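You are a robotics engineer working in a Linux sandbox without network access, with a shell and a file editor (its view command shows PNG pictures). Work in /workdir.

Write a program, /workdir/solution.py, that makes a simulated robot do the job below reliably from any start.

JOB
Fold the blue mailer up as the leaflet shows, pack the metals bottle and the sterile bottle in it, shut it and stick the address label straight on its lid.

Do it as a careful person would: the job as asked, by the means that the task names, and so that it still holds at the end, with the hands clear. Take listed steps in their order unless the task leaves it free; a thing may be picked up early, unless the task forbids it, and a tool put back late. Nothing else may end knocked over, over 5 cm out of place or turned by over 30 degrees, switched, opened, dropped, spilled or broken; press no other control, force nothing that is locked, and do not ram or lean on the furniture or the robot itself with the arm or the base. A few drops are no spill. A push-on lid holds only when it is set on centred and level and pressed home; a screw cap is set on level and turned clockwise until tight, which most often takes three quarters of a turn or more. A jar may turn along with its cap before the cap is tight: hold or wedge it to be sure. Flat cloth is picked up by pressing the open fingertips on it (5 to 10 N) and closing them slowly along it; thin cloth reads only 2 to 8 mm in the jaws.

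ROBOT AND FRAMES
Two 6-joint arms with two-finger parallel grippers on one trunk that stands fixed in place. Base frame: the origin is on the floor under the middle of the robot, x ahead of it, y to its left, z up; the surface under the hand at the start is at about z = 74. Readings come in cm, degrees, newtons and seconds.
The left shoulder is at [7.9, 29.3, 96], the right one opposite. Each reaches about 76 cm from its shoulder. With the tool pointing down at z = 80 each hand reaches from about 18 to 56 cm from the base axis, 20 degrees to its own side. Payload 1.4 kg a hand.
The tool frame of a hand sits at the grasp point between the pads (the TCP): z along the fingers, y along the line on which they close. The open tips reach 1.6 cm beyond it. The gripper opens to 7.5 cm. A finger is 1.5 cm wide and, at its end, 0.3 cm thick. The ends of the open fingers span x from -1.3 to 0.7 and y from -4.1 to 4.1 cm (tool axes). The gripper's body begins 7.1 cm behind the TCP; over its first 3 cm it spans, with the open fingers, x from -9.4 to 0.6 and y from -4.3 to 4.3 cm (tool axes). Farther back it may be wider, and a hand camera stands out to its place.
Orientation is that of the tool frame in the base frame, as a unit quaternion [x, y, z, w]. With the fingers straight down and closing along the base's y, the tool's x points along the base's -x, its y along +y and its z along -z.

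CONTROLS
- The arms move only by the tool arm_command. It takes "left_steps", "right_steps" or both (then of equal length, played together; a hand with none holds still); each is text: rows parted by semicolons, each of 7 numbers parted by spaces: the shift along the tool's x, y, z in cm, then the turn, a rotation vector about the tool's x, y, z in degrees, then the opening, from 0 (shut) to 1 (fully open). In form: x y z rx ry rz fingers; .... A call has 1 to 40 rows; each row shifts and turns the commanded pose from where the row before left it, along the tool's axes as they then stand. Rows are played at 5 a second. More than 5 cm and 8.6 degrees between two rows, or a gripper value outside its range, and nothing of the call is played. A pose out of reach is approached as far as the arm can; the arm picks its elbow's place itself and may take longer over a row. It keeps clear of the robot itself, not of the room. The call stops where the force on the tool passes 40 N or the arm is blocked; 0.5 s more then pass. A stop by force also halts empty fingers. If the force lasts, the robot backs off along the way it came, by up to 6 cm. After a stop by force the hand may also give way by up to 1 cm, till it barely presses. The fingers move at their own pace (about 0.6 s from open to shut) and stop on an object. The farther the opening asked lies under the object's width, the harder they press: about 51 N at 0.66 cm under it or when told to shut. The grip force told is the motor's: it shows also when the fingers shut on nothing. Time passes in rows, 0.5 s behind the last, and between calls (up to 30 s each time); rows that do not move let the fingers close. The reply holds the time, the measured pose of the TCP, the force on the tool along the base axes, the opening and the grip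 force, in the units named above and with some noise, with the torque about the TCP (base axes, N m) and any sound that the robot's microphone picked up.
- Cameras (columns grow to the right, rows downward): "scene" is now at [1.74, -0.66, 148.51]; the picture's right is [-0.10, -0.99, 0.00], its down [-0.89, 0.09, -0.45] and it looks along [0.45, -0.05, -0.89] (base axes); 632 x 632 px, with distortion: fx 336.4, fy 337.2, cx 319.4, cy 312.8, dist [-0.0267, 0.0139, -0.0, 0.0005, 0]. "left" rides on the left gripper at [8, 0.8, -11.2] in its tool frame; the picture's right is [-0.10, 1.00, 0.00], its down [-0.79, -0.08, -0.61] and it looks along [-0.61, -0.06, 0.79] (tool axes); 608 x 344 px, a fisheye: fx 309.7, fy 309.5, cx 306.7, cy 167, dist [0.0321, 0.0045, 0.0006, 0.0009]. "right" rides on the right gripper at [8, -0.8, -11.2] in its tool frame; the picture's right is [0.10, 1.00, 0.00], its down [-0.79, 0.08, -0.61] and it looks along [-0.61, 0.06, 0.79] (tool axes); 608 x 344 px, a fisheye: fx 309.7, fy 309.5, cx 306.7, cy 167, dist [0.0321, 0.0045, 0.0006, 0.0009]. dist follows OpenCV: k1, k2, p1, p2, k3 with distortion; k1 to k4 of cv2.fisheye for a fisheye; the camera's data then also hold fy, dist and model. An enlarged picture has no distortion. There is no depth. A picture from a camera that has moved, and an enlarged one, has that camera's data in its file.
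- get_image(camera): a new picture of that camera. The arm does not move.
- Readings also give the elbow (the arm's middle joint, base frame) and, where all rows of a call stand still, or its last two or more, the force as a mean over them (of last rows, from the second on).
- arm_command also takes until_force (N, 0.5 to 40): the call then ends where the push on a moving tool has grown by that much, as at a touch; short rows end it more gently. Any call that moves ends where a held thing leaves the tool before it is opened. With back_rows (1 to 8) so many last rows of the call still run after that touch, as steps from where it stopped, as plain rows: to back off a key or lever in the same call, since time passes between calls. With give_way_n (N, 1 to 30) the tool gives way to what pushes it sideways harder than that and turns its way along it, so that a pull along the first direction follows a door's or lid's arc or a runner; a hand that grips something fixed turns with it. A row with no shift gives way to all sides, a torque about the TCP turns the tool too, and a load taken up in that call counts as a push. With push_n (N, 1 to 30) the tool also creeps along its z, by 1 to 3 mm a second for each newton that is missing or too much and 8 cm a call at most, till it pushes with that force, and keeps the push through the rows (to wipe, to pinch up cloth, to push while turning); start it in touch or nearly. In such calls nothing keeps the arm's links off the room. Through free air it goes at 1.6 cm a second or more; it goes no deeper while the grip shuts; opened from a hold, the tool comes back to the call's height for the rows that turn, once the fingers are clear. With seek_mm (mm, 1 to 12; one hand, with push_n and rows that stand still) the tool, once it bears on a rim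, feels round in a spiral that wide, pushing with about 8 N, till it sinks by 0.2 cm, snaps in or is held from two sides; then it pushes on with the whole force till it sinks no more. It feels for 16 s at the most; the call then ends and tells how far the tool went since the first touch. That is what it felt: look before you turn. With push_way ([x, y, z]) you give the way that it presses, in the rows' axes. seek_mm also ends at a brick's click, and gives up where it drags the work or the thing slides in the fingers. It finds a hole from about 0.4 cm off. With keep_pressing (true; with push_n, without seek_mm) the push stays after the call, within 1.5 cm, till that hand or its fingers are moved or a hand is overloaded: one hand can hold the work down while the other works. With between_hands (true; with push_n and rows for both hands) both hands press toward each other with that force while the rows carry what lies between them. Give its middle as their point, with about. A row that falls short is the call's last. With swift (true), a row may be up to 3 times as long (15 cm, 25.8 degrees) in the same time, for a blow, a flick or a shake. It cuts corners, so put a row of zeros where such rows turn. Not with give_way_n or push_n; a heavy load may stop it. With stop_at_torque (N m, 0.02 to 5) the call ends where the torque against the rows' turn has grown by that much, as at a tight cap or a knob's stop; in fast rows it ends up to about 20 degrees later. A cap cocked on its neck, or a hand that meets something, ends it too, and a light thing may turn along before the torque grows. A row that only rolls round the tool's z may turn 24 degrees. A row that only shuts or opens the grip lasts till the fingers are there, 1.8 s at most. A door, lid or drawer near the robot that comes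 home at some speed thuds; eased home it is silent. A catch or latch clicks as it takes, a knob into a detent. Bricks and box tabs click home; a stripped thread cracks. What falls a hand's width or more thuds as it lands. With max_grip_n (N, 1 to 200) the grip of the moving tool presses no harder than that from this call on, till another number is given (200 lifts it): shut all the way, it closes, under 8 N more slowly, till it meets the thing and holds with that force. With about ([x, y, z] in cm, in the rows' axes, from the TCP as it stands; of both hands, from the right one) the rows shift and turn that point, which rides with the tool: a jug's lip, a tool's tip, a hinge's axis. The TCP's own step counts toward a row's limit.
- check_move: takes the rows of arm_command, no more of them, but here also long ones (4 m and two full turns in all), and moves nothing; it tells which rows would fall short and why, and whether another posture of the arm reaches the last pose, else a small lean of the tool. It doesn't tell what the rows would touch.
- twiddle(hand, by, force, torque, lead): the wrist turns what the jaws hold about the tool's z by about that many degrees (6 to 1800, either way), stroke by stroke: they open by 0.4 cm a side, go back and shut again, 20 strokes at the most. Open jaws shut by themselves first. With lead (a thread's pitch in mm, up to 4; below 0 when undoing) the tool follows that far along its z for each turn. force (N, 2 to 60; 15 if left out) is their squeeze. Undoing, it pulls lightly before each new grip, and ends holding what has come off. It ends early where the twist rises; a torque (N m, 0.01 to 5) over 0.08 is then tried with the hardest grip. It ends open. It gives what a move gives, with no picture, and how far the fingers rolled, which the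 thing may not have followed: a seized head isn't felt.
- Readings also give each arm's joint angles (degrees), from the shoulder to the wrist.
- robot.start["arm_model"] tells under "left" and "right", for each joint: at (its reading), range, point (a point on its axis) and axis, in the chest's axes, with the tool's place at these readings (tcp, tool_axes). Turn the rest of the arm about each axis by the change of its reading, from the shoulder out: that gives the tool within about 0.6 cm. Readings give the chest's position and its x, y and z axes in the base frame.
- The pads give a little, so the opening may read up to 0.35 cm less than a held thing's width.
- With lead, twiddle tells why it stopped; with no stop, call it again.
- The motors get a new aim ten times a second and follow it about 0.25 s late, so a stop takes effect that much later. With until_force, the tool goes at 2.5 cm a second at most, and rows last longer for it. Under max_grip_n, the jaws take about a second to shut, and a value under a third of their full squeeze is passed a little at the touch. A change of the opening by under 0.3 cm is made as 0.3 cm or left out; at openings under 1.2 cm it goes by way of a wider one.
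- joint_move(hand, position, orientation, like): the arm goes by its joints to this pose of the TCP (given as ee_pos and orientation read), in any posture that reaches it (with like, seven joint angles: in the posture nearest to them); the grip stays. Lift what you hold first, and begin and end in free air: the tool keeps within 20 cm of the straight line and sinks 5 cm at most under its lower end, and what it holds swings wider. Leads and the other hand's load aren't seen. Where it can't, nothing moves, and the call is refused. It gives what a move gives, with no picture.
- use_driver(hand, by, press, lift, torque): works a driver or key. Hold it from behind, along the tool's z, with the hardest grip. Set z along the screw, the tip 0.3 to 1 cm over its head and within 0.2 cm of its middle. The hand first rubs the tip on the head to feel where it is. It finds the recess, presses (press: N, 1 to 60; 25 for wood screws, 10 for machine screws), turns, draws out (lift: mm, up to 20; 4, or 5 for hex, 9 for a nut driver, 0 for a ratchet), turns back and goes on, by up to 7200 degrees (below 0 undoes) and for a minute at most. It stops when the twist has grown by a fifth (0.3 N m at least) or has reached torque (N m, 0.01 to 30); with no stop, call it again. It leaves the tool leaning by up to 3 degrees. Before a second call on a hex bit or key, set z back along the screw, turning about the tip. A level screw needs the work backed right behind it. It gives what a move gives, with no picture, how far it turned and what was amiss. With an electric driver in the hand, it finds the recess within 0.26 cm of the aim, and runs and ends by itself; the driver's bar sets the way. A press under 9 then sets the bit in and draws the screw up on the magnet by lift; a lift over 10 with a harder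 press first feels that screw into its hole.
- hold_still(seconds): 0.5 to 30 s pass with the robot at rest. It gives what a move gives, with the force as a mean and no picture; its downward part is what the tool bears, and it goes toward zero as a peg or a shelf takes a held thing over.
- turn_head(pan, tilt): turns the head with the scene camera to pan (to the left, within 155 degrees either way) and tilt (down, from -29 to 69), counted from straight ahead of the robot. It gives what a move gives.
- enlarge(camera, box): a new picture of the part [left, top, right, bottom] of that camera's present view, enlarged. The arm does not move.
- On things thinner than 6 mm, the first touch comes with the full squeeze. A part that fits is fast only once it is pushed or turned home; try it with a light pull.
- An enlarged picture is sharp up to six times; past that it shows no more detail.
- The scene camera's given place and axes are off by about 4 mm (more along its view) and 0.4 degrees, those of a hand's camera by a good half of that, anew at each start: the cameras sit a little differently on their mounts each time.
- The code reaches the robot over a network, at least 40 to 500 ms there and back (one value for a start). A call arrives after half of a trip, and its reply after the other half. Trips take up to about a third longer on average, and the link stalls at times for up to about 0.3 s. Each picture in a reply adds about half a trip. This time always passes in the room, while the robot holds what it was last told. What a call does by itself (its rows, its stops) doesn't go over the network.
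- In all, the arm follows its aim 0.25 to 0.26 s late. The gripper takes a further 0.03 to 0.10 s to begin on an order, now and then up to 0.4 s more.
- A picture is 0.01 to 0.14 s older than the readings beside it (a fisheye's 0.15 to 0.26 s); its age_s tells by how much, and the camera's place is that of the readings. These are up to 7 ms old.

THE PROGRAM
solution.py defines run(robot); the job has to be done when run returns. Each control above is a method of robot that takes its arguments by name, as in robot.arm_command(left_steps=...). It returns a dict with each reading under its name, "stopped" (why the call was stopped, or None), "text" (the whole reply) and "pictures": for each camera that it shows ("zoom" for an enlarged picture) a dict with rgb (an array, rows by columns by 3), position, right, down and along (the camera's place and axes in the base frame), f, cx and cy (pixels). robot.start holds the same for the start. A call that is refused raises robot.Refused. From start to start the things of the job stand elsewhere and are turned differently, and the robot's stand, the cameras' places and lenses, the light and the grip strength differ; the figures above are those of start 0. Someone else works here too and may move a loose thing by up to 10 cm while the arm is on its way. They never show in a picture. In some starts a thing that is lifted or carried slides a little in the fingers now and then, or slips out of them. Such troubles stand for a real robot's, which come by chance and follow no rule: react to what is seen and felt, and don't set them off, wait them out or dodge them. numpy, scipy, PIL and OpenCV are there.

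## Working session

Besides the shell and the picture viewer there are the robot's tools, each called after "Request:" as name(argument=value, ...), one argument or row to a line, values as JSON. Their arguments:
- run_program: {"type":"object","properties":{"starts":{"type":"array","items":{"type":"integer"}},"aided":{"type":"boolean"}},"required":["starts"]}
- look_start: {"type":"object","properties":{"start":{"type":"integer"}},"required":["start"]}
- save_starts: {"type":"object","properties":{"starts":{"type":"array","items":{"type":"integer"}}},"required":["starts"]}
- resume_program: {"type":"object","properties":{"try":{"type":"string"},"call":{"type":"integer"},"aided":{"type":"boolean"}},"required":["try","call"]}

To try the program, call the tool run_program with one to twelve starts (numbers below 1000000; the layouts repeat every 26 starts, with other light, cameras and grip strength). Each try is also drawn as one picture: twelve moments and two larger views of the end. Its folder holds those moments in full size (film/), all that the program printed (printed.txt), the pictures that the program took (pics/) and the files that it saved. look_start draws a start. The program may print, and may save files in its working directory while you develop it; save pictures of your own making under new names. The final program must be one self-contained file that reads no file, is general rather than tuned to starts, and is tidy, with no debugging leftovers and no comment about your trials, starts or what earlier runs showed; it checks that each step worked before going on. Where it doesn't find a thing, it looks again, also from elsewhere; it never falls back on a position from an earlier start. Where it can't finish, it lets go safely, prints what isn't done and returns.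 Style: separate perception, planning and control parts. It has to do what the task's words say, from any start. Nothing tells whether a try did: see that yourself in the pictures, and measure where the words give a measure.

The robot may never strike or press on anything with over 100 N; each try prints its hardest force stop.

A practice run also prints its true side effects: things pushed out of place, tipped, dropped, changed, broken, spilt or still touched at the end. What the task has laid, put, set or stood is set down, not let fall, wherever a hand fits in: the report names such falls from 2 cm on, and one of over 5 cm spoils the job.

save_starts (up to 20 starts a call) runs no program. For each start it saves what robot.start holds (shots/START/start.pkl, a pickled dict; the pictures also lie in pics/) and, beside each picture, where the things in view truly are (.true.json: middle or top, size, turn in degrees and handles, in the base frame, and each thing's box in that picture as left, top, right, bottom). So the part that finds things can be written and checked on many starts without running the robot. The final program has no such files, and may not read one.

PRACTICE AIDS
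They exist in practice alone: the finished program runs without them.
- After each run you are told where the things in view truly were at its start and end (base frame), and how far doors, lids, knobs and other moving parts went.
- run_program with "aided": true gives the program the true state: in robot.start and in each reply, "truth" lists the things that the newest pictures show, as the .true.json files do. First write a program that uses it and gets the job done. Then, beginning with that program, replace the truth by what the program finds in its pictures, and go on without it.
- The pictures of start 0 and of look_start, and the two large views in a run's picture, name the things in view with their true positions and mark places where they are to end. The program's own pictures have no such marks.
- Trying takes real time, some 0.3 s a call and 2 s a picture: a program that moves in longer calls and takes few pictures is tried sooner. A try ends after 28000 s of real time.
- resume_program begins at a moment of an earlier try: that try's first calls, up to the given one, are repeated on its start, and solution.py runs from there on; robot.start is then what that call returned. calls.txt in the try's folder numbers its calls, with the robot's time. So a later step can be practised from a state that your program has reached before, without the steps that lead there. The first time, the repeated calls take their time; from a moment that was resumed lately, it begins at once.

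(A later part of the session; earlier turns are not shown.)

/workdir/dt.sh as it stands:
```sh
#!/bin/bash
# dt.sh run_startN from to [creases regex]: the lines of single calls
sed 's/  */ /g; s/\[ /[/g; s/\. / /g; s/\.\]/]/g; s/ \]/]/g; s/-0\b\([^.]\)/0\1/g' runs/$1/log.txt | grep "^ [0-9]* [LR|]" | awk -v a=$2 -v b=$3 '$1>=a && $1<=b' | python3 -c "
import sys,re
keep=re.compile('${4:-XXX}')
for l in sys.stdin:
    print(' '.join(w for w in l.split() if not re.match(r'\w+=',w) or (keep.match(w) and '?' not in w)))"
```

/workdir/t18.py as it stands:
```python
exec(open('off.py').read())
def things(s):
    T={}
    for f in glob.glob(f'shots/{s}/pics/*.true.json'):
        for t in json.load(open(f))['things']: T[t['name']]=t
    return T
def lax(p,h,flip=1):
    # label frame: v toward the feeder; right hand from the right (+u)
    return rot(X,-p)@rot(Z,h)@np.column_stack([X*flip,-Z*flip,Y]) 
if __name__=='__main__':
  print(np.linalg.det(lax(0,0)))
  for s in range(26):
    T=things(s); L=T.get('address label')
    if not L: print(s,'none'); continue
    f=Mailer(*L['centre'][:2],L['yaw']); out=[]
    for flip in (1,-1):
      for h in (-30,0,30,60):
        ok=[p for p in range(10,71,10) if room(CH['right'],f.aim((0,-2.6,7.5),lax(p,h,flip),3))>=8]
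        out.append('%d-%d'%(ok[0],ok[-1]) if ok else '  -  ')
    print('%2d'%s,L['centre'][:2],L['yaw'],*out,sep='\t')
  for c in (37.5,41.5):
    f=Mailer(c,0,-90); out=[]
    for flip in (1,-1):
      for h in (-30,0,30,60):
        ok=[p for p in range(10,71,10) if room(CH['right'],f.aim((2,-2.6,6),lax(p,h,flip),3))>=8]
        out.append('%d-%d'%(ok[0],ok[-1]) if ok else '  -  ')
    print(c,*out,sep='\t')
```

View /workdir/v.png

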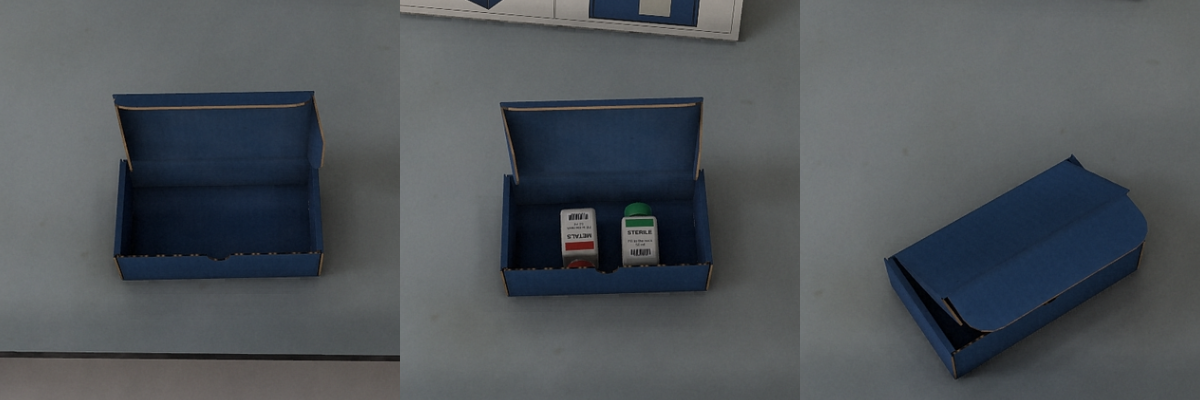

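```bash
cd /workdir && ls runs/117_start0/pics | grep -v json | grep "left\|right" | tr '\n' ' '; python3 - <<'E'
import cv2,numpy as np,glob
fs=sorted(glob.glob('/workdir/runs/117_start0/pics/0*_left.png'))
ims=[cv2.imread(fs[i]) for i in (1,2,3,7)]
cv2.imwrite('/workdir/v.png',np.vstack([np.hstack(ims[:2]),np.hstack(ims[2:])]))
E
sed -n 1,75p p/20_perception.py
```

```text
000_left.png 000_right.png 057_left.png 061_left.png 064_left.png 068_left.png 071_left.png 075_left.png 079_left.png 082_left.png 086_left.png 093_right.png 096_right.png 100_right.png 103_right.png 107_right.png 110_right.png 114_right.png 117_right.png 120_right.png 153_left.png 172_left.png 717_left.png 736_left.png 818_right.png 

# ======================================================================================================
# Perception
# ======================================================================================================

class View:
    """A picture and the camera that took it."""

    BLUE = 0.21

    def __init__(self, picture, mount_error=np.zeros(6)):
        self.rgb = picture['rgb']
        self.focal = np.array([picture['f'], picture.get('fy', picture['f'])])
        self.centre = np.array([picture['cx'], picture['cy']])
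        self.model, self.dist = picture.get('model'), picture.get('dist')
        axes = np.column_stack([picture['right'], picture['down'], picture['along']])
        self.given = np.array(picture['position'], float), Rotation.from_matrix(axes).as_matrix()
        self.pose = self.corrected(mount_error)
        self.smooth = cv2.GaussianBlur(self.rgb.astype(np.float32), (0, 0), 1.0)
        red, _, blue = self.smooth.transpose(2, 0, 1)
        self.blueness = (blue - red) / (blue + red + 12)
        self.brightness = self.smooth.mean(2)

    def corrected(self, error):
        """The camera's pose after a shift and a turn along its own axes."""
        position, axes = self.given
        return position + axes @ error[:3], axes @ turn_of(error[3:])

    def project(self, points, pose=None):
        position, axes = pose or self.pose
        local = (np.asarray(points, float) - position) @ axes
        across, depth, k = local[..., :2], local[..., 2:], self.dist
        if self.model == 'fisheye':
            radius = np.linalg.norm(across, axis=-1, keepdims=True) + 1e-9
            angle = np.arctan2(radius, depth)
            flat = across / radius * angle * np.polyval([*k[3::-1], 1], angle ** 2)
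        else:
            flat = across / np.maximum(depth, 1e-3)
            if self.model:
                square = np.minimum((flat ** 2).sum(-1, keepdims=True), 4)
                tangential = np.array([k[3], k[2]])
                flat = (flat * (np.polyval([k[4], k[1], k[0], 1], square) + 2 * (flat @ tangential)[..., None])
                        + tangential * square)
        return flat * self.focal + self.centre

    @staticmethod
    def sample(image, pixels, outside=np.nan):
        return map_coordinates(image, [pixels[..., 1], pixels[..., 0]], order=1, cval=outside)

    def from_above(self, corner, size, step, height=TABLE):
        """The picture on a level plane, indexed by x and y, and the point that each of its pixels shows."""
        x, y = np.meshgrid(*(corner[i] + np.arange(0, size[i], step) for i in (0, 1)), indexing='ij')
        points = np.dstack([x, y, np.full_like(x, height)])
        return cv2.remap(self.smooth, self.project(points).astype(np.float32), None, cv2.INTER_LINEAR), points


class Rim:
    """The points on the mailer's outlines that a camera sees, and the way out of the card at each."""

    STEP = 0.5

    def __init__(self, view, mailer, pose=None, names=PANELS):
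        self.view, self.pose = view, pose or view.pose
        parts = [(name, *self._outline(name)) for name in names]
        self.names = np.concatenate([[name] * len(flat) for name, flat, _, _ in parts])
        self.flat, along, self.cut = (np.concatenate([part[i] for part in parts]) for i in (1, 2, 3))
        points = self.points(mailer)
        pixels = view.project(points, self.pose)
        tangent = view.project(self.points(mailer, self.flat + 0.05 * along), self.pose) - pixels
        self.length = np.linalg.norm(tangent, axis=1) + 1e-9
        normal = tangent[:, ::-1] * (1, -1) / self.length[:, None]
        beyond = self.points(mailer, self.flat + 0.3 * along[:, ::-1] * (1, -1))
        self.normal = normal * np.sign(((view.project(beyond, self.pose) - pixels) * normal).sum(1))[:, None]
        self.length /= np.median(self.length)
```

View /workdir/v.png

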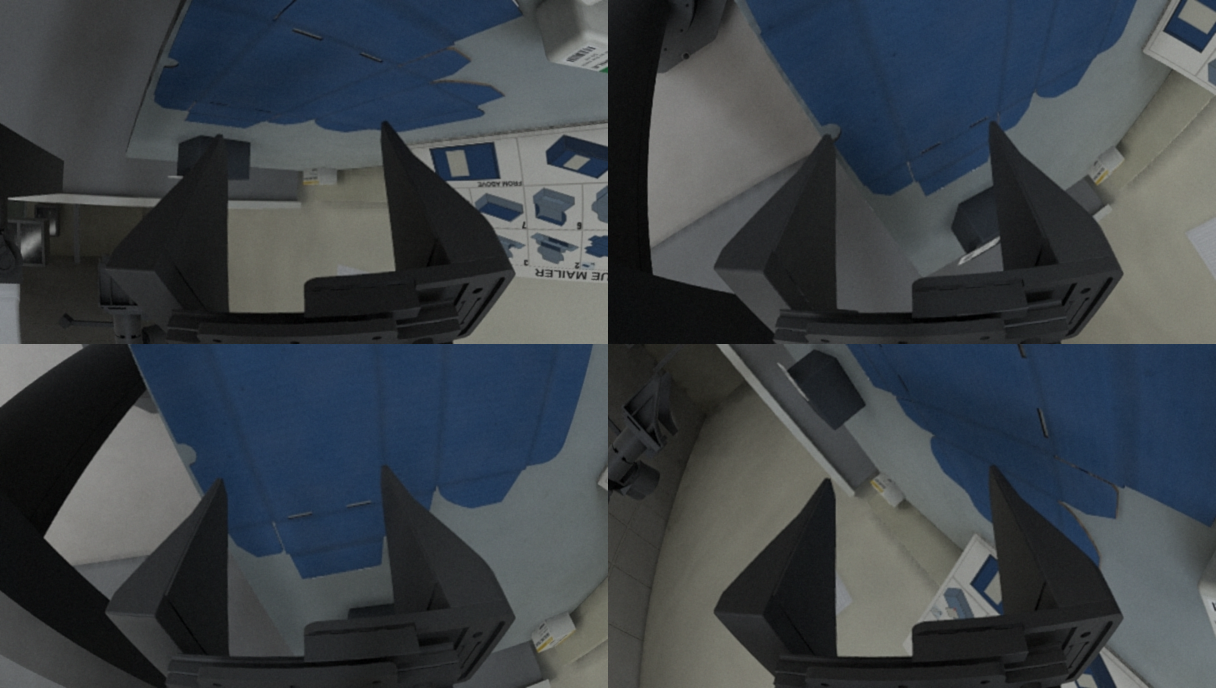

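```bash
cd /workdir && sed -n 76,259p p/20_perception.py; sed -n 84,143p p/10_geometry.py
```

```text
        self.pixels = pixels
        inside = np.all((pixels > 3) & (pixels < np.array(view.rgb.shape[1::-1]) - 4), axis=1)
        nearer = mailer.first_hit(self.pose[0], points) < 1 - 0.25 / np.linalg.norm(points - self.pose[0], axis=1)
        self.on_silhouette = np.isinf(mailer.first_hit(self.pose[0], beyond))
        self.keep(inside & ~nearer & (self.length > 0.25))

    @staticmethod
    @functools.cache
    def _outline(name):
        """Points round a flat panel, anticlockwise, with the outline's direction and whether it is a cut edge."""
        corners = np.array(PANELS[name][3], float)
        corners = corners[::int(np.sign(cv2.contourArea(corners.astype(np.float32), oriented=True)))]
        points, along = [], []
        for a, b in zip(corners, np.roll(corners, -1, 0)):
            count = int(np.linalg.norm(b - a) / Rim.STEP)
            points += [a + (b - a) * (i + 0.5) / count for i in range(count)]
            along += [unit(b - a)] * count
        points, along = np.array(points).reshape(-1, 2), np.array(along).reshape(-1, 2)
        neighbour = panel_at(points + 0.12 * along[:, ::-1] * (1, -1))
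        joined = [i for i, other in enumerate(PANELS)
                  if name == PANELS[other][0] or other == PANELS[name][0] or {name, other} == {'base', 'back'}]
        return points, along, ~np.isin(neighbour, joined)

    def keep(self, chosen):
        for field in ('names', 'flat', 'cut', 'length', 'normal', 'pixels', 'on_silhouette'):
            setattr(self, field, getattr(self, field)[chosen])

    def points(self, mailer, flat=None):
        """The points in the base frame, each on that face of the card which is turned to the camera."""
        flat = self.flat if flat is None else flat
        points = np.empty((len(flat), 3))
        for name in set(self.names):
            own = self.names == name
            normal = mailer.axes @ mailer.normal(name)
            points[own] = mailer.placed(name, flat[own])
            points[own] += normal * CARD / 2 * np.sign(normal @ (self.pose[0] - points[own][0]))
        return points

    def match_silhouette(self, reach):
        """Keeps the points of the silhouette near which the blue ends in the picture, and notes where."""
        self.keep(self.on_silhouette)
        offsets = np.arange(-reach - 3, reach + 3.01, 0.5)
        lines = self.pixels[:, None] + self.normal[:, None] * offsets[:, None]
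        blue, bright = (View.sample(image, lines) for image in (self.view.blueness, self.view.brightness))
        fall = np.nan_to_num(blue[:, 4:-8] - blue[:, 8:-4])
        rows, best = np.arange(len(lines)), np.clip(fall.argmax(1), 1, fall.shape[1] - 2)
        before, peak, after = (fall[rows, best + i] for i in (-1, 0, 1))
        fraction = np.clip((before - after) / np.minimum(2 * (before - 2 * peak + after), -1e-6), -1, 1)
        self.pixels = self.pixels + self.normal * (offsets[best + 6] + fraction / 2)[:, None]
        found = ((peak > 0.08) & (blue[rows, best] > View.BLUE) & (blue[rows, best + 12] < View.BLUE)
                 & (bright[rows, best + 12] > bright[rows, best]))
        self.keep(found)
        return found.mean() if len(found) else 0.0

    def misfit(self, points, pose):
        """How many pixels each point lies outside its match."""
        return ((self.view.project(points, pose) - self.pixels) * self.normal).sum(1)


def robust(misfits, scale=1.0):
    """Residuals whose squares grow only slowly for outliers."""
    return np.sign(misfits) * np.sqrt(np.log1p((misfits / scale) ** 2))


class MailerFinder:
    """Fits the mailer's place and its crease angles to one picture of the head camera.

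    Other blue is given as the points on the table's plane that it covers in the picture; these count for nothing.
    """

    def __init__(self, view, other_blue):
        self.view = view
        self.shrink = 1.0
        self.blue = self.counted = None
        self.clear = np.ones(view.blueness.shape, np.uint8)
        for pixel in view.project(other_blue, view.given).astype(int).tolist():
            cv2.circle(self.clear, pixel, int(view.focal[0] / 180) + 1, 0, -1)
        logs = np.log(view.smooth + 8)
        self.gradient = np.dstack([cv2.Sobel(logs, -1, *order, scale=1 / 8) for order in ((1, 0), (0, 1))])

    def _prepare(self, mailer, cell, anywhere=False):
        """Makes a small picture of the blue patches at the mailer, with pixels of about that many cm."""
        distance = np.linalg.norm(mailer.origin - self.view.pose[0])
        self.shrink = min(1.0, distance / self.view.focal[0] / cell)
        blue = cv2.morphologyEx((self.view.blueness > View.BLUE).astype(np.uint8), cv2.MORPH_OPEN, np.ones((3, 3)))
        outlines, _ = cv2.findContours(cv2.morphologyEx(blue, cv2.MORPH_CLOSE, np.ones((9, 9))), cv2.RETR_EXTERNAL,
                                       cv2.CHAIN_APPROX_SIMPLE)
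        drawn = cv2.convexHull(self.view.project(mailer.cloud()).astype(np.int32))
        patches = [line for line in outlines if cv2.contourArea(line) > 15 * (self.view.focal[0] / distance) ** 2
                   and (anywhere or cv2.intersectConvexConvex(drawn, cv2.convexHull(line))[0] > cv2.contourArea(line) / 4)]
        self.blue, self.counted = (cv2.resize(mask.astype(np.float32), None, fx=self.shrink, fy=self.shrink, interpolation=cv2.INTER_AREA)
                                   for mask in (cv2.drawContours(0 * blue, patches, -1, 1, -1) * self.clear, self.clear))

    def silhouette(self, mailer):
        picture = np.zeros(self.blue.shape, np.uint8)
        for name in PANELS:
            corners = (self.view.project(mailer.outline(name)) + 0.5) * self.shrink - 0.5
            cv2.fillPoly(picture, [np.round(corners * 16).astype(np.int32)], 1, shift=4)
        return picture * self.counted

    def overlap(self, mailer):
        drawn = self.silhouette(mailer)
        return np.minimum(drawn, self.blue).sum() / max(1.0, np.maximum(drawn, self.blue).sum())

    def stray(self, mailer):
        """The share of the blue that lies well outside the mailer; hands that hide some of it add nothing."""
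        self._prepare(mailer, 0.3)
        return (self.blue * (1 - cv2.dilate(self.silhouette(mailer), np.ones((9, 9))))).sum() / max(1.0, self.blue.sum())

    def _shifted_onto_blue(self, mailer, reach):
        pad = int(reach * self.shrink * self.view.focal[0] / np.linalg.norm(mailer.origin - self.view.pose[0])) + 1
        fits = cv2.matchTemplate(np.pad(self.blue, pad), self.silhouette(mailer), cv2.TM_CCORR)
        shift = (np.array(cv2.minMaxLoc(fits)[3]) - pad) / self.shrink
        pixels = self.view.project(mailer.origin + np.array([0 * X, X, Y]))
        move = np.linalg.solve((pixels[1:] - pixels[0]).T, shift)
        return mailer.moved(*(mailer.origin[:2] + move), mailer.yaw)

    def search(self, guess, reach, turn):
        """The place within that reach and turn of a guess where the mailer covers the blue best."""
        self._prepare(guess, 0.6, anywhere=True)
        turned = [guess.moved(*guess.origin[:2], guess.yaw + change) for change in np.arange(-turn, turn + 1, 6)]
        found = [self._shifted_onto_blue(self._shifted_onto_blue(mailer, reach), 3) for mailer in turned]
        return max(found, key=self.overlap)

    def _edge_support(self, mailer, names):
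        """How well the cut edges of some panels lie on edges of the picture, in cm of length."""
        rim = Rim(self.view, mailer, names=names)
        rim.keep(rim.cut)
        spots = rim.pixels[:, None] + rim.normal[:, None] * np.arange(-2, 2.1)[:, None]
        columns, rows = np.round(spots).astype(int).transpose(2, 0, 1)
        gradient = self.gradient[rows, columns].reshape(*rows.shape, 2, 3)
        across = np.linalg.norm(np.einsum('nkic,ni->nkc', gradient, rim.normal), axis=2)
        strength = across ** 3 / ((gradient ** 2).sum((2, 3)) + 1e-9)
        return ((np.clip(strength.max(1, initial=0) / 0.06, 0, 1) - 0.4) * np.minimum(rim.length, 1)).sum() * Rim.STEP

    def scan(self, mailer, name, angles):
        """The mailer with that one of the angles at a crease which explains the picture best."""
        carried = [other for other in PANELS if name in lineage(other)]
        area = (np.linalg.norm(mailer.origin - self.view.pose[0]) / self.view.focal[0] / self.shrink) ** 2

        def worth(state):
            wrong = np.abs(self.silhouette(state) - self.blue).sum() * area
            return self._edge_support(state, carried) - wrong - abs(state.angles[name] - mailer.angles[name]) / 100

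        return max((mailer.folded({name: angle}) for angle in angles), key=worth)

    def refine(self, mailer, spreads, reaches=(8, 4, 3)):
        """Moves the silhouette onto the picture's; spreads tells which creases may turn, and about how far."""
        names, first = list(spreads), mailer
        spread = np.array([5, 5, 20, *spreads.values()], float)

        def state(values):
            return Mailer(*(first.origin[:2] + values[:2]), first.yaw + values[2],
                          first.angles | {name: first.angles[name] + change for name, change in zip(names, values[3:])})

        values = np.zeros(len(spread))
        for reach in reaches:
            rim = Rim(self.view, state(values))
            rim.match_silhouette(reach)
            values = least_squares(lambda v: np.r_[robust(rim.misfit(rim.points(state(v)), None), reach / 3), v / spread],
                                   values, x_scale=spread, max_nfev=6).x
        return state(values)

    def fit(self, guess, ranges, locked=()):
        """The mailer as the picture shows it, and how well it fits; ranges gives the angles that creases may have."""
        def scanned(mailer, step):
            self._prepare(mailer, 0.2)
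            for name, (low, high) in ranges.items():
                mailer = self.scan(mailer, name, np.r_[mailer.angles[name], np.arange(low, high + 1, step)])
            return mailer

        spreads = {name: 3.0 for name, angle in guess.angles.items() if angle and name not in locked} | dict.fromkeys(ranges, 8.0)
        self._prepare(guess, 0.2)
        mailer = self.refine(scanned(guess, 6), spreads)
        if self.overlap(mailer) < 0.95:
            moved = self.refine(scanned(self.search(guess, 14, 60), 6), spreads)
            mailer = max(mailer, moved, key=self.overlap)
        mailer = scanned(mailer, 3)
        refined = self.refine(mailer, spreads)
        if self.overlap(refined) > self.overlap(mailer) - 0.02:
            mailer = refined
        return mailer, self.overlap(mailer)


    return half + [(-u, v) for u, v in half[::-1]]


def _panel_table():
    """Name -> (parent, a point of the crease, the flat direction away from the crease, outline).

    The base and the back wall have no parent: the blank rests on the crease between them, and may tip about it.
    """
    notch = [(-1.1, -10.3), (-.75, -9.5), (0, -9.2), (.75, -9.5), (1.1, -10.3)]
    tuck = [(8.35, 20.64), (8.35, 22.9), (8.15, 23.8), (7.7, 24.5), (7.0, 24.95), (6.1, 25.1)]
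    table = {
        'base': (None, (0, 5.3), (0, -1), _mirrored([(9.58, -5.3), (9.58, 5.3)])),
        'front': ('base', (0, -5.3), (0, -1), notch + _mirrored([(9.4, -10.3), (9.4, -5.3)])),
        'back': (None, (0, 5.3), (0, 1), _mirrored([(9.4, 5.3), (9.4, 10.3)])),
        'lid': ('back', (0, 10.3), (0, 1), _mirrored([(8.78, 10.3), (8.78, 20.64)])),
        'tuck': ('lid', (0, 20.64), (0, 1), _mirrored(tuck)),
    }
    ear = [(9.35, 5.45), (13.9, 5.45), (14.3, 5.9), (14.3, 8.6), (11.8, 10.05), (9.35, 10.15)]
    wing = [(8.76, 10.4), (10, 10.85), (11.5, 12.4), (12.95, 14.9), (12.95, 18.7), (8.76, 20.2)]
    for hand, s in SIDE.items():
        parts = {
            'front ear': ('front', 9.35, [(u, -v) for u, v in ear]),
            'back ear': ('back', 9.35, ear),
            'outer': ('base', 9.58, [(9.58, -5.4), (14.58, -5.4), (14.58, 5.4), (9.58, 5.4)]),
            'top': (hand + ' outer', 14.58, [(14.58, -5.1), (15.06, -5.1), (15.06, 5.1), (14.58, 5.1)]),
            'inner': (hand + ' top', 15.06, [(15.06, -5.1), (19.97, -4.8), (19.97, 4.8), (15.06, 5.1)]),
            'wing': ('lid', 8.76, wing),
        }
        for name, (parent, crease, outline) in parts.items():
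            table[hand + ' ' + name] = (parent, (s * crease, 0), (s, 0), [(s * u, v) for u, v in outline])
    return table


def _scatter(outline, step=1.0):
    """Points all over a flat outline."""
    corners = np.array(outline, np.float32)
    inside = [point for point in itertools.product(*map(np.arange, corners.min(0) + step / 2, corners.max(0), (step, step)))
              if cv2.pointPolygonTest(corners, tuple(map(float, point)), False) > 0]
    rim = [np.linspace(a, b, int(np.linalg.norm(b - a) / step) + 2) for a, b in zip(corners, np.roll(corners, -1, 0))]
    return np.vstack(rim + inside)


def _flat_picture():
    picture = np.full((800, 900), -1, np.int16)
    for number, panel in enumerate(PANELS.values()):
        cv2.fillPoly(picture, [np.round((np.array(panel[3]) + (22, 12)) * 20).astype(np.int32)], number)
    return picture


def panel_at(flat_points):
    """The number of the panel at each point (u, v) of the flat blank; -1 where there is no card."""
    column, row = np.clip(np.round((flat_points + (22, 12)) * 20), 0, (899, 799)).astype(int).T
    return FLAT_PICTURE[row, column]


def lineage(name):
    """A panel and those on which it hangs."""
    return [] if name is None else [name] + lineage(PANELS[name][0])
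```

```bash
cd /workdir && ./dt.sh 117_start0 522 640 'lid|tuck|.W' | cut -c1-140 | awk '$1<=562 || $1>=597'
```

```text
523 R[16.8 5.3 9.3]6.0/0 <62 F[-2 -4 0] | [-0.5 0.5] 0 RW=15
525 R[6.7 5.3 9.5]6.0/0 <72 F[1 0 2] | [-0.5 0.5] 0 RW=15
526 R[6.6 5.5 9.5]0.1/50 <72 F[0 0 3] | [-0.6 0.5] 0 RW=4
527 R[6.6 5.6 9.5]0.1/51 <72 F[0 1 2] | [-0.7 0.5] 0 RW=4
528 R[6.6 5.6 9.5]0.1/51 <72 F[2 0 4] | [-0.7 0.5] 0 RW=4
529 R[6.6 5.6 9.5]0.1/51 <72 F[2 0 3] | [-0.7 0.5] 0 RW=4
530 R[6.5 5.5 9.5]0.1/51 <72 F[1 0 5] | [-0.7 0.5] 0 RW=4 tuck=6
531 R[6.4 5.4 9.5]0.1/51 <72 F[1 -1 3] | [-0.8 0.2] 2 RW=5 tuck=14
532 R[6.4 5.4 9.5]0.1/51 <73 F[3 -1 3] | [-0.8 0.2] 2 RW=5 tuck=42
533 R[6.4 5.4 9.5]0.1/51 <72 F[0 0 4] | [-0.9 0.2] 1 RW=5 tuck=74
534 L[-3.6 2.9 15]0.0/37 <48 F[-1 4 3] R[6.4 5.6 9.5]0.1/51 <72 F[-1 1 3] | [-0.9 0.4] 0 lid=2 RW=4 tuck=105
535 R[6.4 5.6 9.5]0.1/51 <72 F[-1 0 3] | [-0.9 0.4] 0 RW=4 tuck=52
536 L[-16.9 12.9 10.5]5.5/0 <64 F[2 -8 0] R[6.4 5.6 9.5]0.1/51 <72 F[0 1 3] | [-0.9 0.4] 0 RW=4 tuck=52
537 L[-10.9 12.1 9.4]5.5/0 <64 F[-3 6 0] R[6.4 5.6 9.5]0.1/52 <72 F[1 1 4] | [-0.9 0.4] 0 RW=4 tuck=52
538 L[-10.9 9.5 9.5]5.5/0 <64 F[-2 6 -2] R[6.4 5.6 9.5]0.1/51 <72 F[1 -1 4] | [-0.9 0.4] 0 LW=3 RW=4 tuck=52
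539 L[-11 7.5 9.7]5.5/0 <63 F[-3 5 -1] R[6.3 5.4 9.5]0.1/51 <73 F[1 -1 4] | [-1 0.1] 2 LW=21 RW=5 tuck=52
540 L[-9.2 5.5 9.7]5.5/0 <66 F[-2 3 -1] R[6.3 5.4 9.5]0.1/51 <73 F[2 0 2] | [-1 0.2] 1 LW=95 RW=4
541 L[-6.5 5.9 9.7]2.6/1 <73 F[-4 3 -2] R[6.3 5.5 9.5]0.1/51 <73 F[0 1 3] | [-1 0.3] 0 LW=167 RW=3
542 L[-6.3 5.8 9.7]0.5/51 <73 F[-4 4 0] R[6.4 5.9 9.5]0.1/51 <72 F[1 0 2] | [-0.8 1] 0 LW=172 RW=5
543 L[-6.3 5.8 9.7]0.4/52 <73 F[-2 3 1] R[6.5 5.3 9.5]6.0/0 <72 F[-2 1 -2] | [-0.5 1.4] 3 LW=172 RW=12
544 L[-6.3 5.8 9.7]0.4/51 <73 F[-3 3 0] R[16.9 5.4 9.4]6.0/0 <62 F[-2 -5 0] | [-0.4 1.4] 4 LW=172 RW=12 tuck=52
545 L[-6.3 5.8 9.7]0.4/51 <73 F[-3 3 -1] R[17.2 13.1 11.6]5.4/0 <62 F[0 3 0] | [-0.4 1.4] 4 LW=172 RW=12 tuck=52
546 L[-6.2 5.8 9.7]0.4/51 <73 F[-2 3 0] R[11.4 11.6 9.1]5.4/0 <62 F[0 8 -2] | [-0.4 1.4] 4 LW=172 RW=12 tuck=52
547 L[-6.2 5.8 9.7]0.4/51 <73 F[-3 3 1] R[11.5 9.1 9.3]5.4/0 <62 F[1 6 -2] | [-0.4 1.4] 4 LW=172 RW=23 tuck=52
548 L[-6.1 5.6 9.7]0.4/51 <73 F[-3 3 -1] R[10.4 6 9.3]5.4/0 <63 F[1 6 -2] | [-0.3 1.1] 3 LW=172 RW=74
549 L[-6.1 5.7 9.7]0.4/51 <73 F[-3 3 0] R[7.2 5.8 10.2]4.6/0 <73 F[2 -1 1] | [-0.2 1.2] 3 LW=172 RW=127
550 L[-6.1 5.8 9.7]0.4/51 <73 F[-2 3 0] R[7.1 5.9 9.7]2.6/0 <72 F[0 4 -2] | [-0.2 1.5] 4 LW=172 RW=140
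551 L[-6.1 5.8 9.7]0.4/51 <73 F[-2 3 -1] R[7.1 6 9.7]2.6/0 <72 F[1 4 -1] | [-0.2 1.5] 4 LW=172 RW=140
552 L[-6.1 5.8 9.7]0.4/51 <73 F[-2 2 1] R[7.1 5.9 9.7]2.6/1 <72 F[0 4 -2] | [-0.2 1.5] 5 LW=172 RW=140
553 L[-6.1 5.9 9.7]0.4/51 <73 F[-1 2 -1] R[7.1 5.6 9.4]2.6/1 <72 F[0 5 0] | [-0.2 1.5] 5 LW=172 RW=135
554 L[-6.1 5.8 9.7]0.4/51 <73 F[-2 3 0] R[7.1 5.5 9.4]2.6/1 <72 F[1 1 -1] | [-0.2 1.5] 5 LW=172 RW=135
555 L[-6.1 5.8 9.7]0.4/51 <73 F[-2 2 0] R[7.1 5.5 9.5]2.6/1 <72 F[0 2 0] | [-0.2 1.5] 4 LW=172 RW=135
556 L[-6.2 5.8 9.7]0.4/51 <73 F[-3 3 0] R[6.9 6 9.6]0.4/45 <72 F[4 -1 3] | [-0.5 1.1] 1 LW=172 RW=172
557 L[-6.2 5.7 9.7]0.4/51 <73 F[-2 2 0] R[7 5.5 9.6]2.6/0 <72 F[-2 5 -2] | [-0.3 1.3] 3 LW=172 RW=137
558 L[-6.2 5.8 9.7]0.4/51 <73 F[-2 2 -1] R[17.6 5.8 11.4]5.5/0 <66 F[-2 -6 1] | [-0.2 1.6] 4 LW=172 RW=78 tuck=52
559 L[-6.5 5.9 10]2.6/1 <74 F[1 -3 1] R[17.6 5.8 11.4]5.5/0 <66 F[-2 -5 0] | [0.7 2.4] 1 LW=120 RW=78 tuck=52
560 L[-17.1 6.2 11.5]5.5/0 <68 F[4 -5 1] R[17.6 5.9 11.4]5.5/0 <66 F[-2 -4 1] | [0.7 2.5] 1 LW=104 RW=78
561 R[17.6 5.9 11.4]5.5/0 <66 F[-1 -4 1] | [0.7 2.5] 1 LW=104 RW=78 tuck=52
562 | [0.7 2.5] 1 LW=104 RW=78
597 L[-1.4 -3.1 11.2]0.0/39 <3 F[-3 -3 0] | [-0.5 0.5] 0 LW=104 RW=96 tuck=40
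599 L[-1.2 -0.1 2.2]0.0/39 <2 F[-1 -2 2] | [-0.5 0.5] 0 LW=104
600 L[-1.3 -0.1 1.2]0.0/39 <2 F[1 0 18] | [-0.5 0.5] 0
601 L[-1.2 -0.2 1.1]0.0/39 <2 F[-2 0 17] | [-0.5 0.5] 0
602 L[-1.2 -0.1 1.1]0.0/39 <2 F[0 0 15] | [-0.5 0.5] 0
603 L[-1.2 -0.1 1.1]0.0/39 <2 F[0 1 15] R[17.2 11.1 11.4]5.5/0 <62 F[-1 -8 0] | [-0.5 0.5] 0
604 L[-1.2 -0.1 1.1]0.0/39 <2 F[0 1 15] R[11.4 10.4 10.4]5.5/0 <62 F[1 7 -1] | [-0.5 0.5] 0 RW=96
605 L[-1.2 -0.1 1.1]0.0/40 <2 F[0 0 15] R[11.3 7.9 9.9]5.5/0 <63 F[2 6 -2] | [-0.5 0.5] 0 RW=96
606 L[-1.2 -0.1 1.1]0.0/39 <2 F[1 1 15] R[10 4.6 9.6]5.5/0 <64 F[2 6 -1] | [-0.5 0.5] 0 RW=96
607 L[-1.2 -0.1 1.1]0.0/38 <2 F[0 0 15] R[7.5 5.1 10.3]4.7/0 <73 F[1 1 2] | [-0.5 0.5] 0 RW=126
608 L[-1.2 -0.1 1.1]0.0/39 <2 F[1 0 15] R[7.2 5.2 10]2.6/1 <73 F[1 4 -2] | [-0.5 0.5] 0 RW=146
609 L[-1.2 -0.1 1.1]0.0/39 <2 F[0 0 15] R[7.1 5.2 10]2.6/0 <73 F[2 4 0] | [-0.5 0.5] 0 RW=147
610 L[-1.2 -0.1 1.1]0.0/39 <2 F[1 0 16] R[7 4.7 9.7]2.6/1 <72 F[0 1 0] | [-0.5 0.5] 0 RW=143
611 L[-1.2 -0.1 1.1]0.0/40 <2 F[1 0 16] R[7 4.6 9.6]2.6/0 <72 F[2 3 -1] | [-0.5 0.5] 0 lid=2 RW=143
612 L[-1.3 -0.1 1.1]0.0/39 <2 F[0 1 13] R[6.8 4.3 9.7]0.4/39 <73 F[4 -1 4] | [-0.5 0.6] 1 lid=12 RW=172
613 L[-0.9 -2.9 11.6]0.0/39 <4 F[-1 0 -3] R[6.7 4.5 9.7]0.4/38 <73 F[1 0 4] | [-1.1 1.6] -5 LW=103 lid=10 RW=172 tuck=30
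614 R[6.6 4.5 9.7]0.4/37 <73 F[2 -1 5] | [-1.1 1.6] -4 LW=103 lid=11 RW=172 tuck=30
615 R[6.6 4.4 9.7]0.4/38 <73 F[0 -1 3] | [-1.1 1.6] -4 LW=103 lid=11 RW=172 tuck=30
616 R[6.6 4.4 9.7]0.4/38 <73 F[0 0 4] | [-1.1 1.5] -4 LW=103 lid=11 RW=172 tuck=30
617 R[6.5 4.4 9.7]0.4/38 <73 F[1 0 4] | [-1.1 1.5] -4 LW=103 lid=11 RW=172 tuck=30
618 R[6.5 4.4 9.7]0.4/38 <73 F[0 -1 4] | [-1.1 1.5] -4 LW=103 lid=11 RW=172 tuck=49
619 L[-3.6 0.3 15.8]0.0/40 <53 F[-1 5 1] R[6.5 4.4 9.7]0.4/38 <73 F[1 0 3] | [-1.1 1.5] -4 LW=103 lid=11 RW=172 tuck=72
620 L[-3.6 1.1 14.7]0.0/39 <50 F[0 5 2] R[6.5 4.4 9.7]0.4/37 <73 F[1 0 4] | [-1.1 1.5] -4 LW=103 lid=11 RW=172 tuck=90
621 L[-3.6 1.1 14.2]0.0/39 <48 F[-1 5 2] R[6.5 4.4 9.7]0.4/38 <73 F[0 -1 4] | [-1.1 1.5] -4 LW=103 lid=11 RW=172 tuck=101
622 R[6.5 4.4 9.7]0.4/38 <73 F[1 -1 4] | [-1.1 1.5] -4 LW=103 lid=11 RW=172 tuck=49
623 L[-16.9 11.8 11.8]5.5/0 <64 F[0 1 1] R[6.5 4.4 9.7]0.4/38 <73 F[1 -1 3] | [-1.1 1.5] -4 LW=103 lid=11 RW=172 tuck=49
624 L[-10.9 10.8 11.1]5.5/0 <64 F[-2 6 -1] R[6.5 4.4 9.7]0.4/38 <73 F[1 0 3] | [-1.1 1.5] -4 LW=103 lid=11 RW=172 tuck=49
625 L[-10.9 8.2 10.5]5.5/0 <64 F[-2 5 -2] R[6.5 4.4 9.7]0.4/38 <73 F[2 -1 4] | [-1.1 1.5] -4 LW=103 lid=11 RW=172 tuck=49
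626 L[-10.5 5.6 9.6]5.5/0 <63 F[-2 5 -2] R[6.4 4.4 9.7]0.4/38 <73 F[1 -1 3] | [-1.1 1.5] -4 LW=103 lid=11 RW=172
627 L[-7.6 5.3 10.3]5.5/0 <72 F[-2 0 2] R[6.4 4.4 9.7]0.4/38 <73 F[1 -1 3] | [-1.1 1.5] -4 LW=123 lid=11 RW=172
628 L[-7.2 5.1 9.8]2.6/0 <73 F[-2 3 -2] R[6.4 4.4 9.7]0.4/38 <73 F[0 0 4] | [-1.1 1.5] -4 LW=144 lid=11 RW=172
629 L[-7.1 5.2 9.8]2.6/0 <73 F[-3 3 -1] R[6.4 4.4 9.7]0.4/38 <73 F[1 0 3] | [-1.1 1.5] -4 LW=146 lid=11 RW=172
630 L[-7 5.2 9.7]2.6/0 <73 F[0 1 -2] R[6.4 4.4 9.7]0.4/38 <73 F[1 0 5] | [-1.1 1.5] -4 LW=147 lid=11 RW=172
631 L[-6.8 5.1 9.7]2.6/0 <73 F[-2 1 -3] R[6.4 4.4 9.7]0.4/37 <73 F[0 0 4] | [-1.1 1.5] -4 LW=148 lid=11 RW=172
632 L[-6.3 5.4 10.4]0.6/31 <75 F[-3 -1 5] R[6.7 4.9 9.7]0.4/38 <73 F[2 1 3] | [-0.8 1.9] -2 LW=172 lid=13 RW=172
633 L[-6 5.2 10.5]0.4/52 <75 F[-1 0 3] R[7 4.8 9.8]2.6/1 <73 F[-1 1 -3] | [0 2.4] 3 LW=172 lid=13 RW=138
634 L[-5.9 5.2 10.5]0.4/51 <75 F[-1 1 3] R[17.5 4.7 11.4]5.5/0 <67 F[-1 -5 0] | [0.1 2.5] 4 LW=172 lid=13 RW=102 tuck=49
635 L[-6.2 5.1 10.3]2.6/0 <75 F[1 -2 0] R[17.5 4.7 11.4]5.5/0 <67 F[-2 -6 1] | [0.5 3.3] 14 LW=135 RW=102 tuck=49
636 L[-17.2 5.3 11.5]5.5/0 <68 F[4 -4 1] R[17.5 4.8 11.4]5.5/0 <67 F[-2 -6 1] | [0.8 3.6] 13 LW=104 RW=102
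637 R[17.6 4.8 11.5]5.5/0 <67 F[-2 -5 1] | [0.8 3.6] 13 RW=102 tuck=49
638 | [0.8 3.6] 13 LW=104 RW=102
640 | [-0.4 0.7] 0 RW=102 tuck=49
```

```bash
cd /workdir && sed -n 154,235p p/10_geometry.py; cat t25.py
```

```text
def grid(*ranges):
    return np.array(list(itertools.product(*ranges)), float)


class Frame:
    """The place and heading of a thing on the table; places in it are (u, v, w), with w counted from the table."""

    def __init__(self, x, y, yaw):
        self.origin = np.array([x, y, TABLE])
        self.yaw = yaw
        self.axes = rot(Z, yaw)

    @property
    def pose(self):
        return np.array([*self.origin[:2], self.yaw])

    def way(self, *direction):
        return self.axes @ np.array(direction, float)

    def world(self, place):
        return self.origin + np.asarray(place, float) @ self.axes.T

    def local(self, point):
        return (np.asarray(point, float) - self.origin) @ self.axes

    def aim(self, place, axes, gap=None, push=(0, 0, 0)):
        return Aim(self.world(place), self.axes @ axes, gap, self.way(*push))

    def balls(self, places, radius):
        """Balls (x, y, z, radius) round places of the frame."""
        return np.c_[self.world(places), np.full(len(places), radius)]


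class Mailer(Frame):
    """The place and heading of the mailer's base, and the angle of each crease (0 is flat)."""

    def __init__(self, x, y, yaw, angles=None):
        super().__init__(x, y, yaw)
        self.angles = dict.fromkeys(PANELS, 0.0) | (angles or {})
        self._frames = {}

    def folded(self, angles):
        return Mailer(*self.pose, self.angles | angles)

    def moved(self, x, y, yaw):
        return Mailer(x, y, yaw, self.angles)

    def resting_on(self, name):
        """The mailer tipped so that its base, or else its back wall, lies on the table."""
        bend = self.angles['base'] + self.angles['back']
        return self.folded({'base': bend, 'back': bend} | {name: 0.0})

    def frame(self, name):
        """Rotation and shift that take flat (u, v, 0) points of a panel's middle plane to folded (u, v, w)."""
        if name not in self._frames:
            parent, crease, away, _ = PANELS[name]
            turn, shift = self.frame(parent) if parent else (np.eye(3), Z * CARD / 2)
            fold = rot((away[1], -away[0], 0), self.angles[name])
            pivot = np.array([*crease, 0.0])
            self._frames[name] = turn @ fold, shift + turn @ (pivot - fold @ pivot)
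        return self._frames[name]

    def on(self, name, u, v, inside=0.0):
        """Where the flat point (u, v) of a panel is, as (u, v, w); inside shifts it along the inner normal."""
        turn, shift = self.frame(name)
        return turn @ np.array([u, v, inside]) + shift

    def normal(self, name):
        return self.frame(name)[0][:, 2]

    def placed(self, name, flat_points):
        """Where flat points of a panel are in the base frame."""
        turn, shift = self.frame(name)
        return self.world(np.asarray(flat_points) @ turn[:, :2].T + shift)

    def outline(self, name):
        return self.placed(name, PANELS[name][3])

    def first_hit(self, eye, points):
        """At which part of its length each ray from the eye to a point first meets card."""
        eye, rays = self.local(eye), (points - eye) @ self.axes
exec(open('t18.py').read().split('def lax')[0])
import sys
BOX={'back':89,'front':88,'tuck':60,'left wing':95,'right wing':95}|both(['outer','front ear','back ear'],90)|both(['top'],92)|both(['inner'],87)
class FB:
    arms={h:type('A',(),dict(chain=CH[h])) for h in HANDS}
for s in map(int,sys.argv[1:]):
    T=things(s); S=pickle.load(open(f'shots/{s}/start.pkl','rb')); v=View(S['pictures']['scene']); t0=time.time()
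    j=Job(FB()); B=j.bench; B.edge=table_edge(v); B.leaflet=find_leaflet(v)[0]; fr=lambda k:Frame(*T[k]['centre'][:2],T[k]['yaw'])
    B.feeder=fr('address label'); B.bottles={k:fr(k) for k in BOTTLES}; j.scene.mailer=mtrue(s); out=[]
    def slide(st,path,f): n=min(map(len,st.values())); j.scene.mailer=path[n-1]; out.append('slide%d/%d%s'%(n,len(path),j.mailer.pose.round().astype(int)))
    def carry(n,p): B.bottles[n]=p.goal; out.append('%s%s>%s'%(n[:3],p.grip,p.goal.pose.round().astype(int)))
    j.hands.slide=slide; j.hands.carry=carry; j.hands.withdraw=lambda:out.append('TROUBLE'); j.look=lambda *a:None; j.find=lambda *a:None; j.scene.look=lambda *a:None
    try:
        j.lay_out(); out.append('| sight%s'%[len(list(sighting_aims(CH[h],h,j.mailer,B.balls()))) for h in HANDS])
        j.expect(BOX); j.pack()
    except Trouble as e: out.append(str(e))
    print(s,'e%.0f'%B.edge,*out,'%.0fs'%(time.time()-t0))
```

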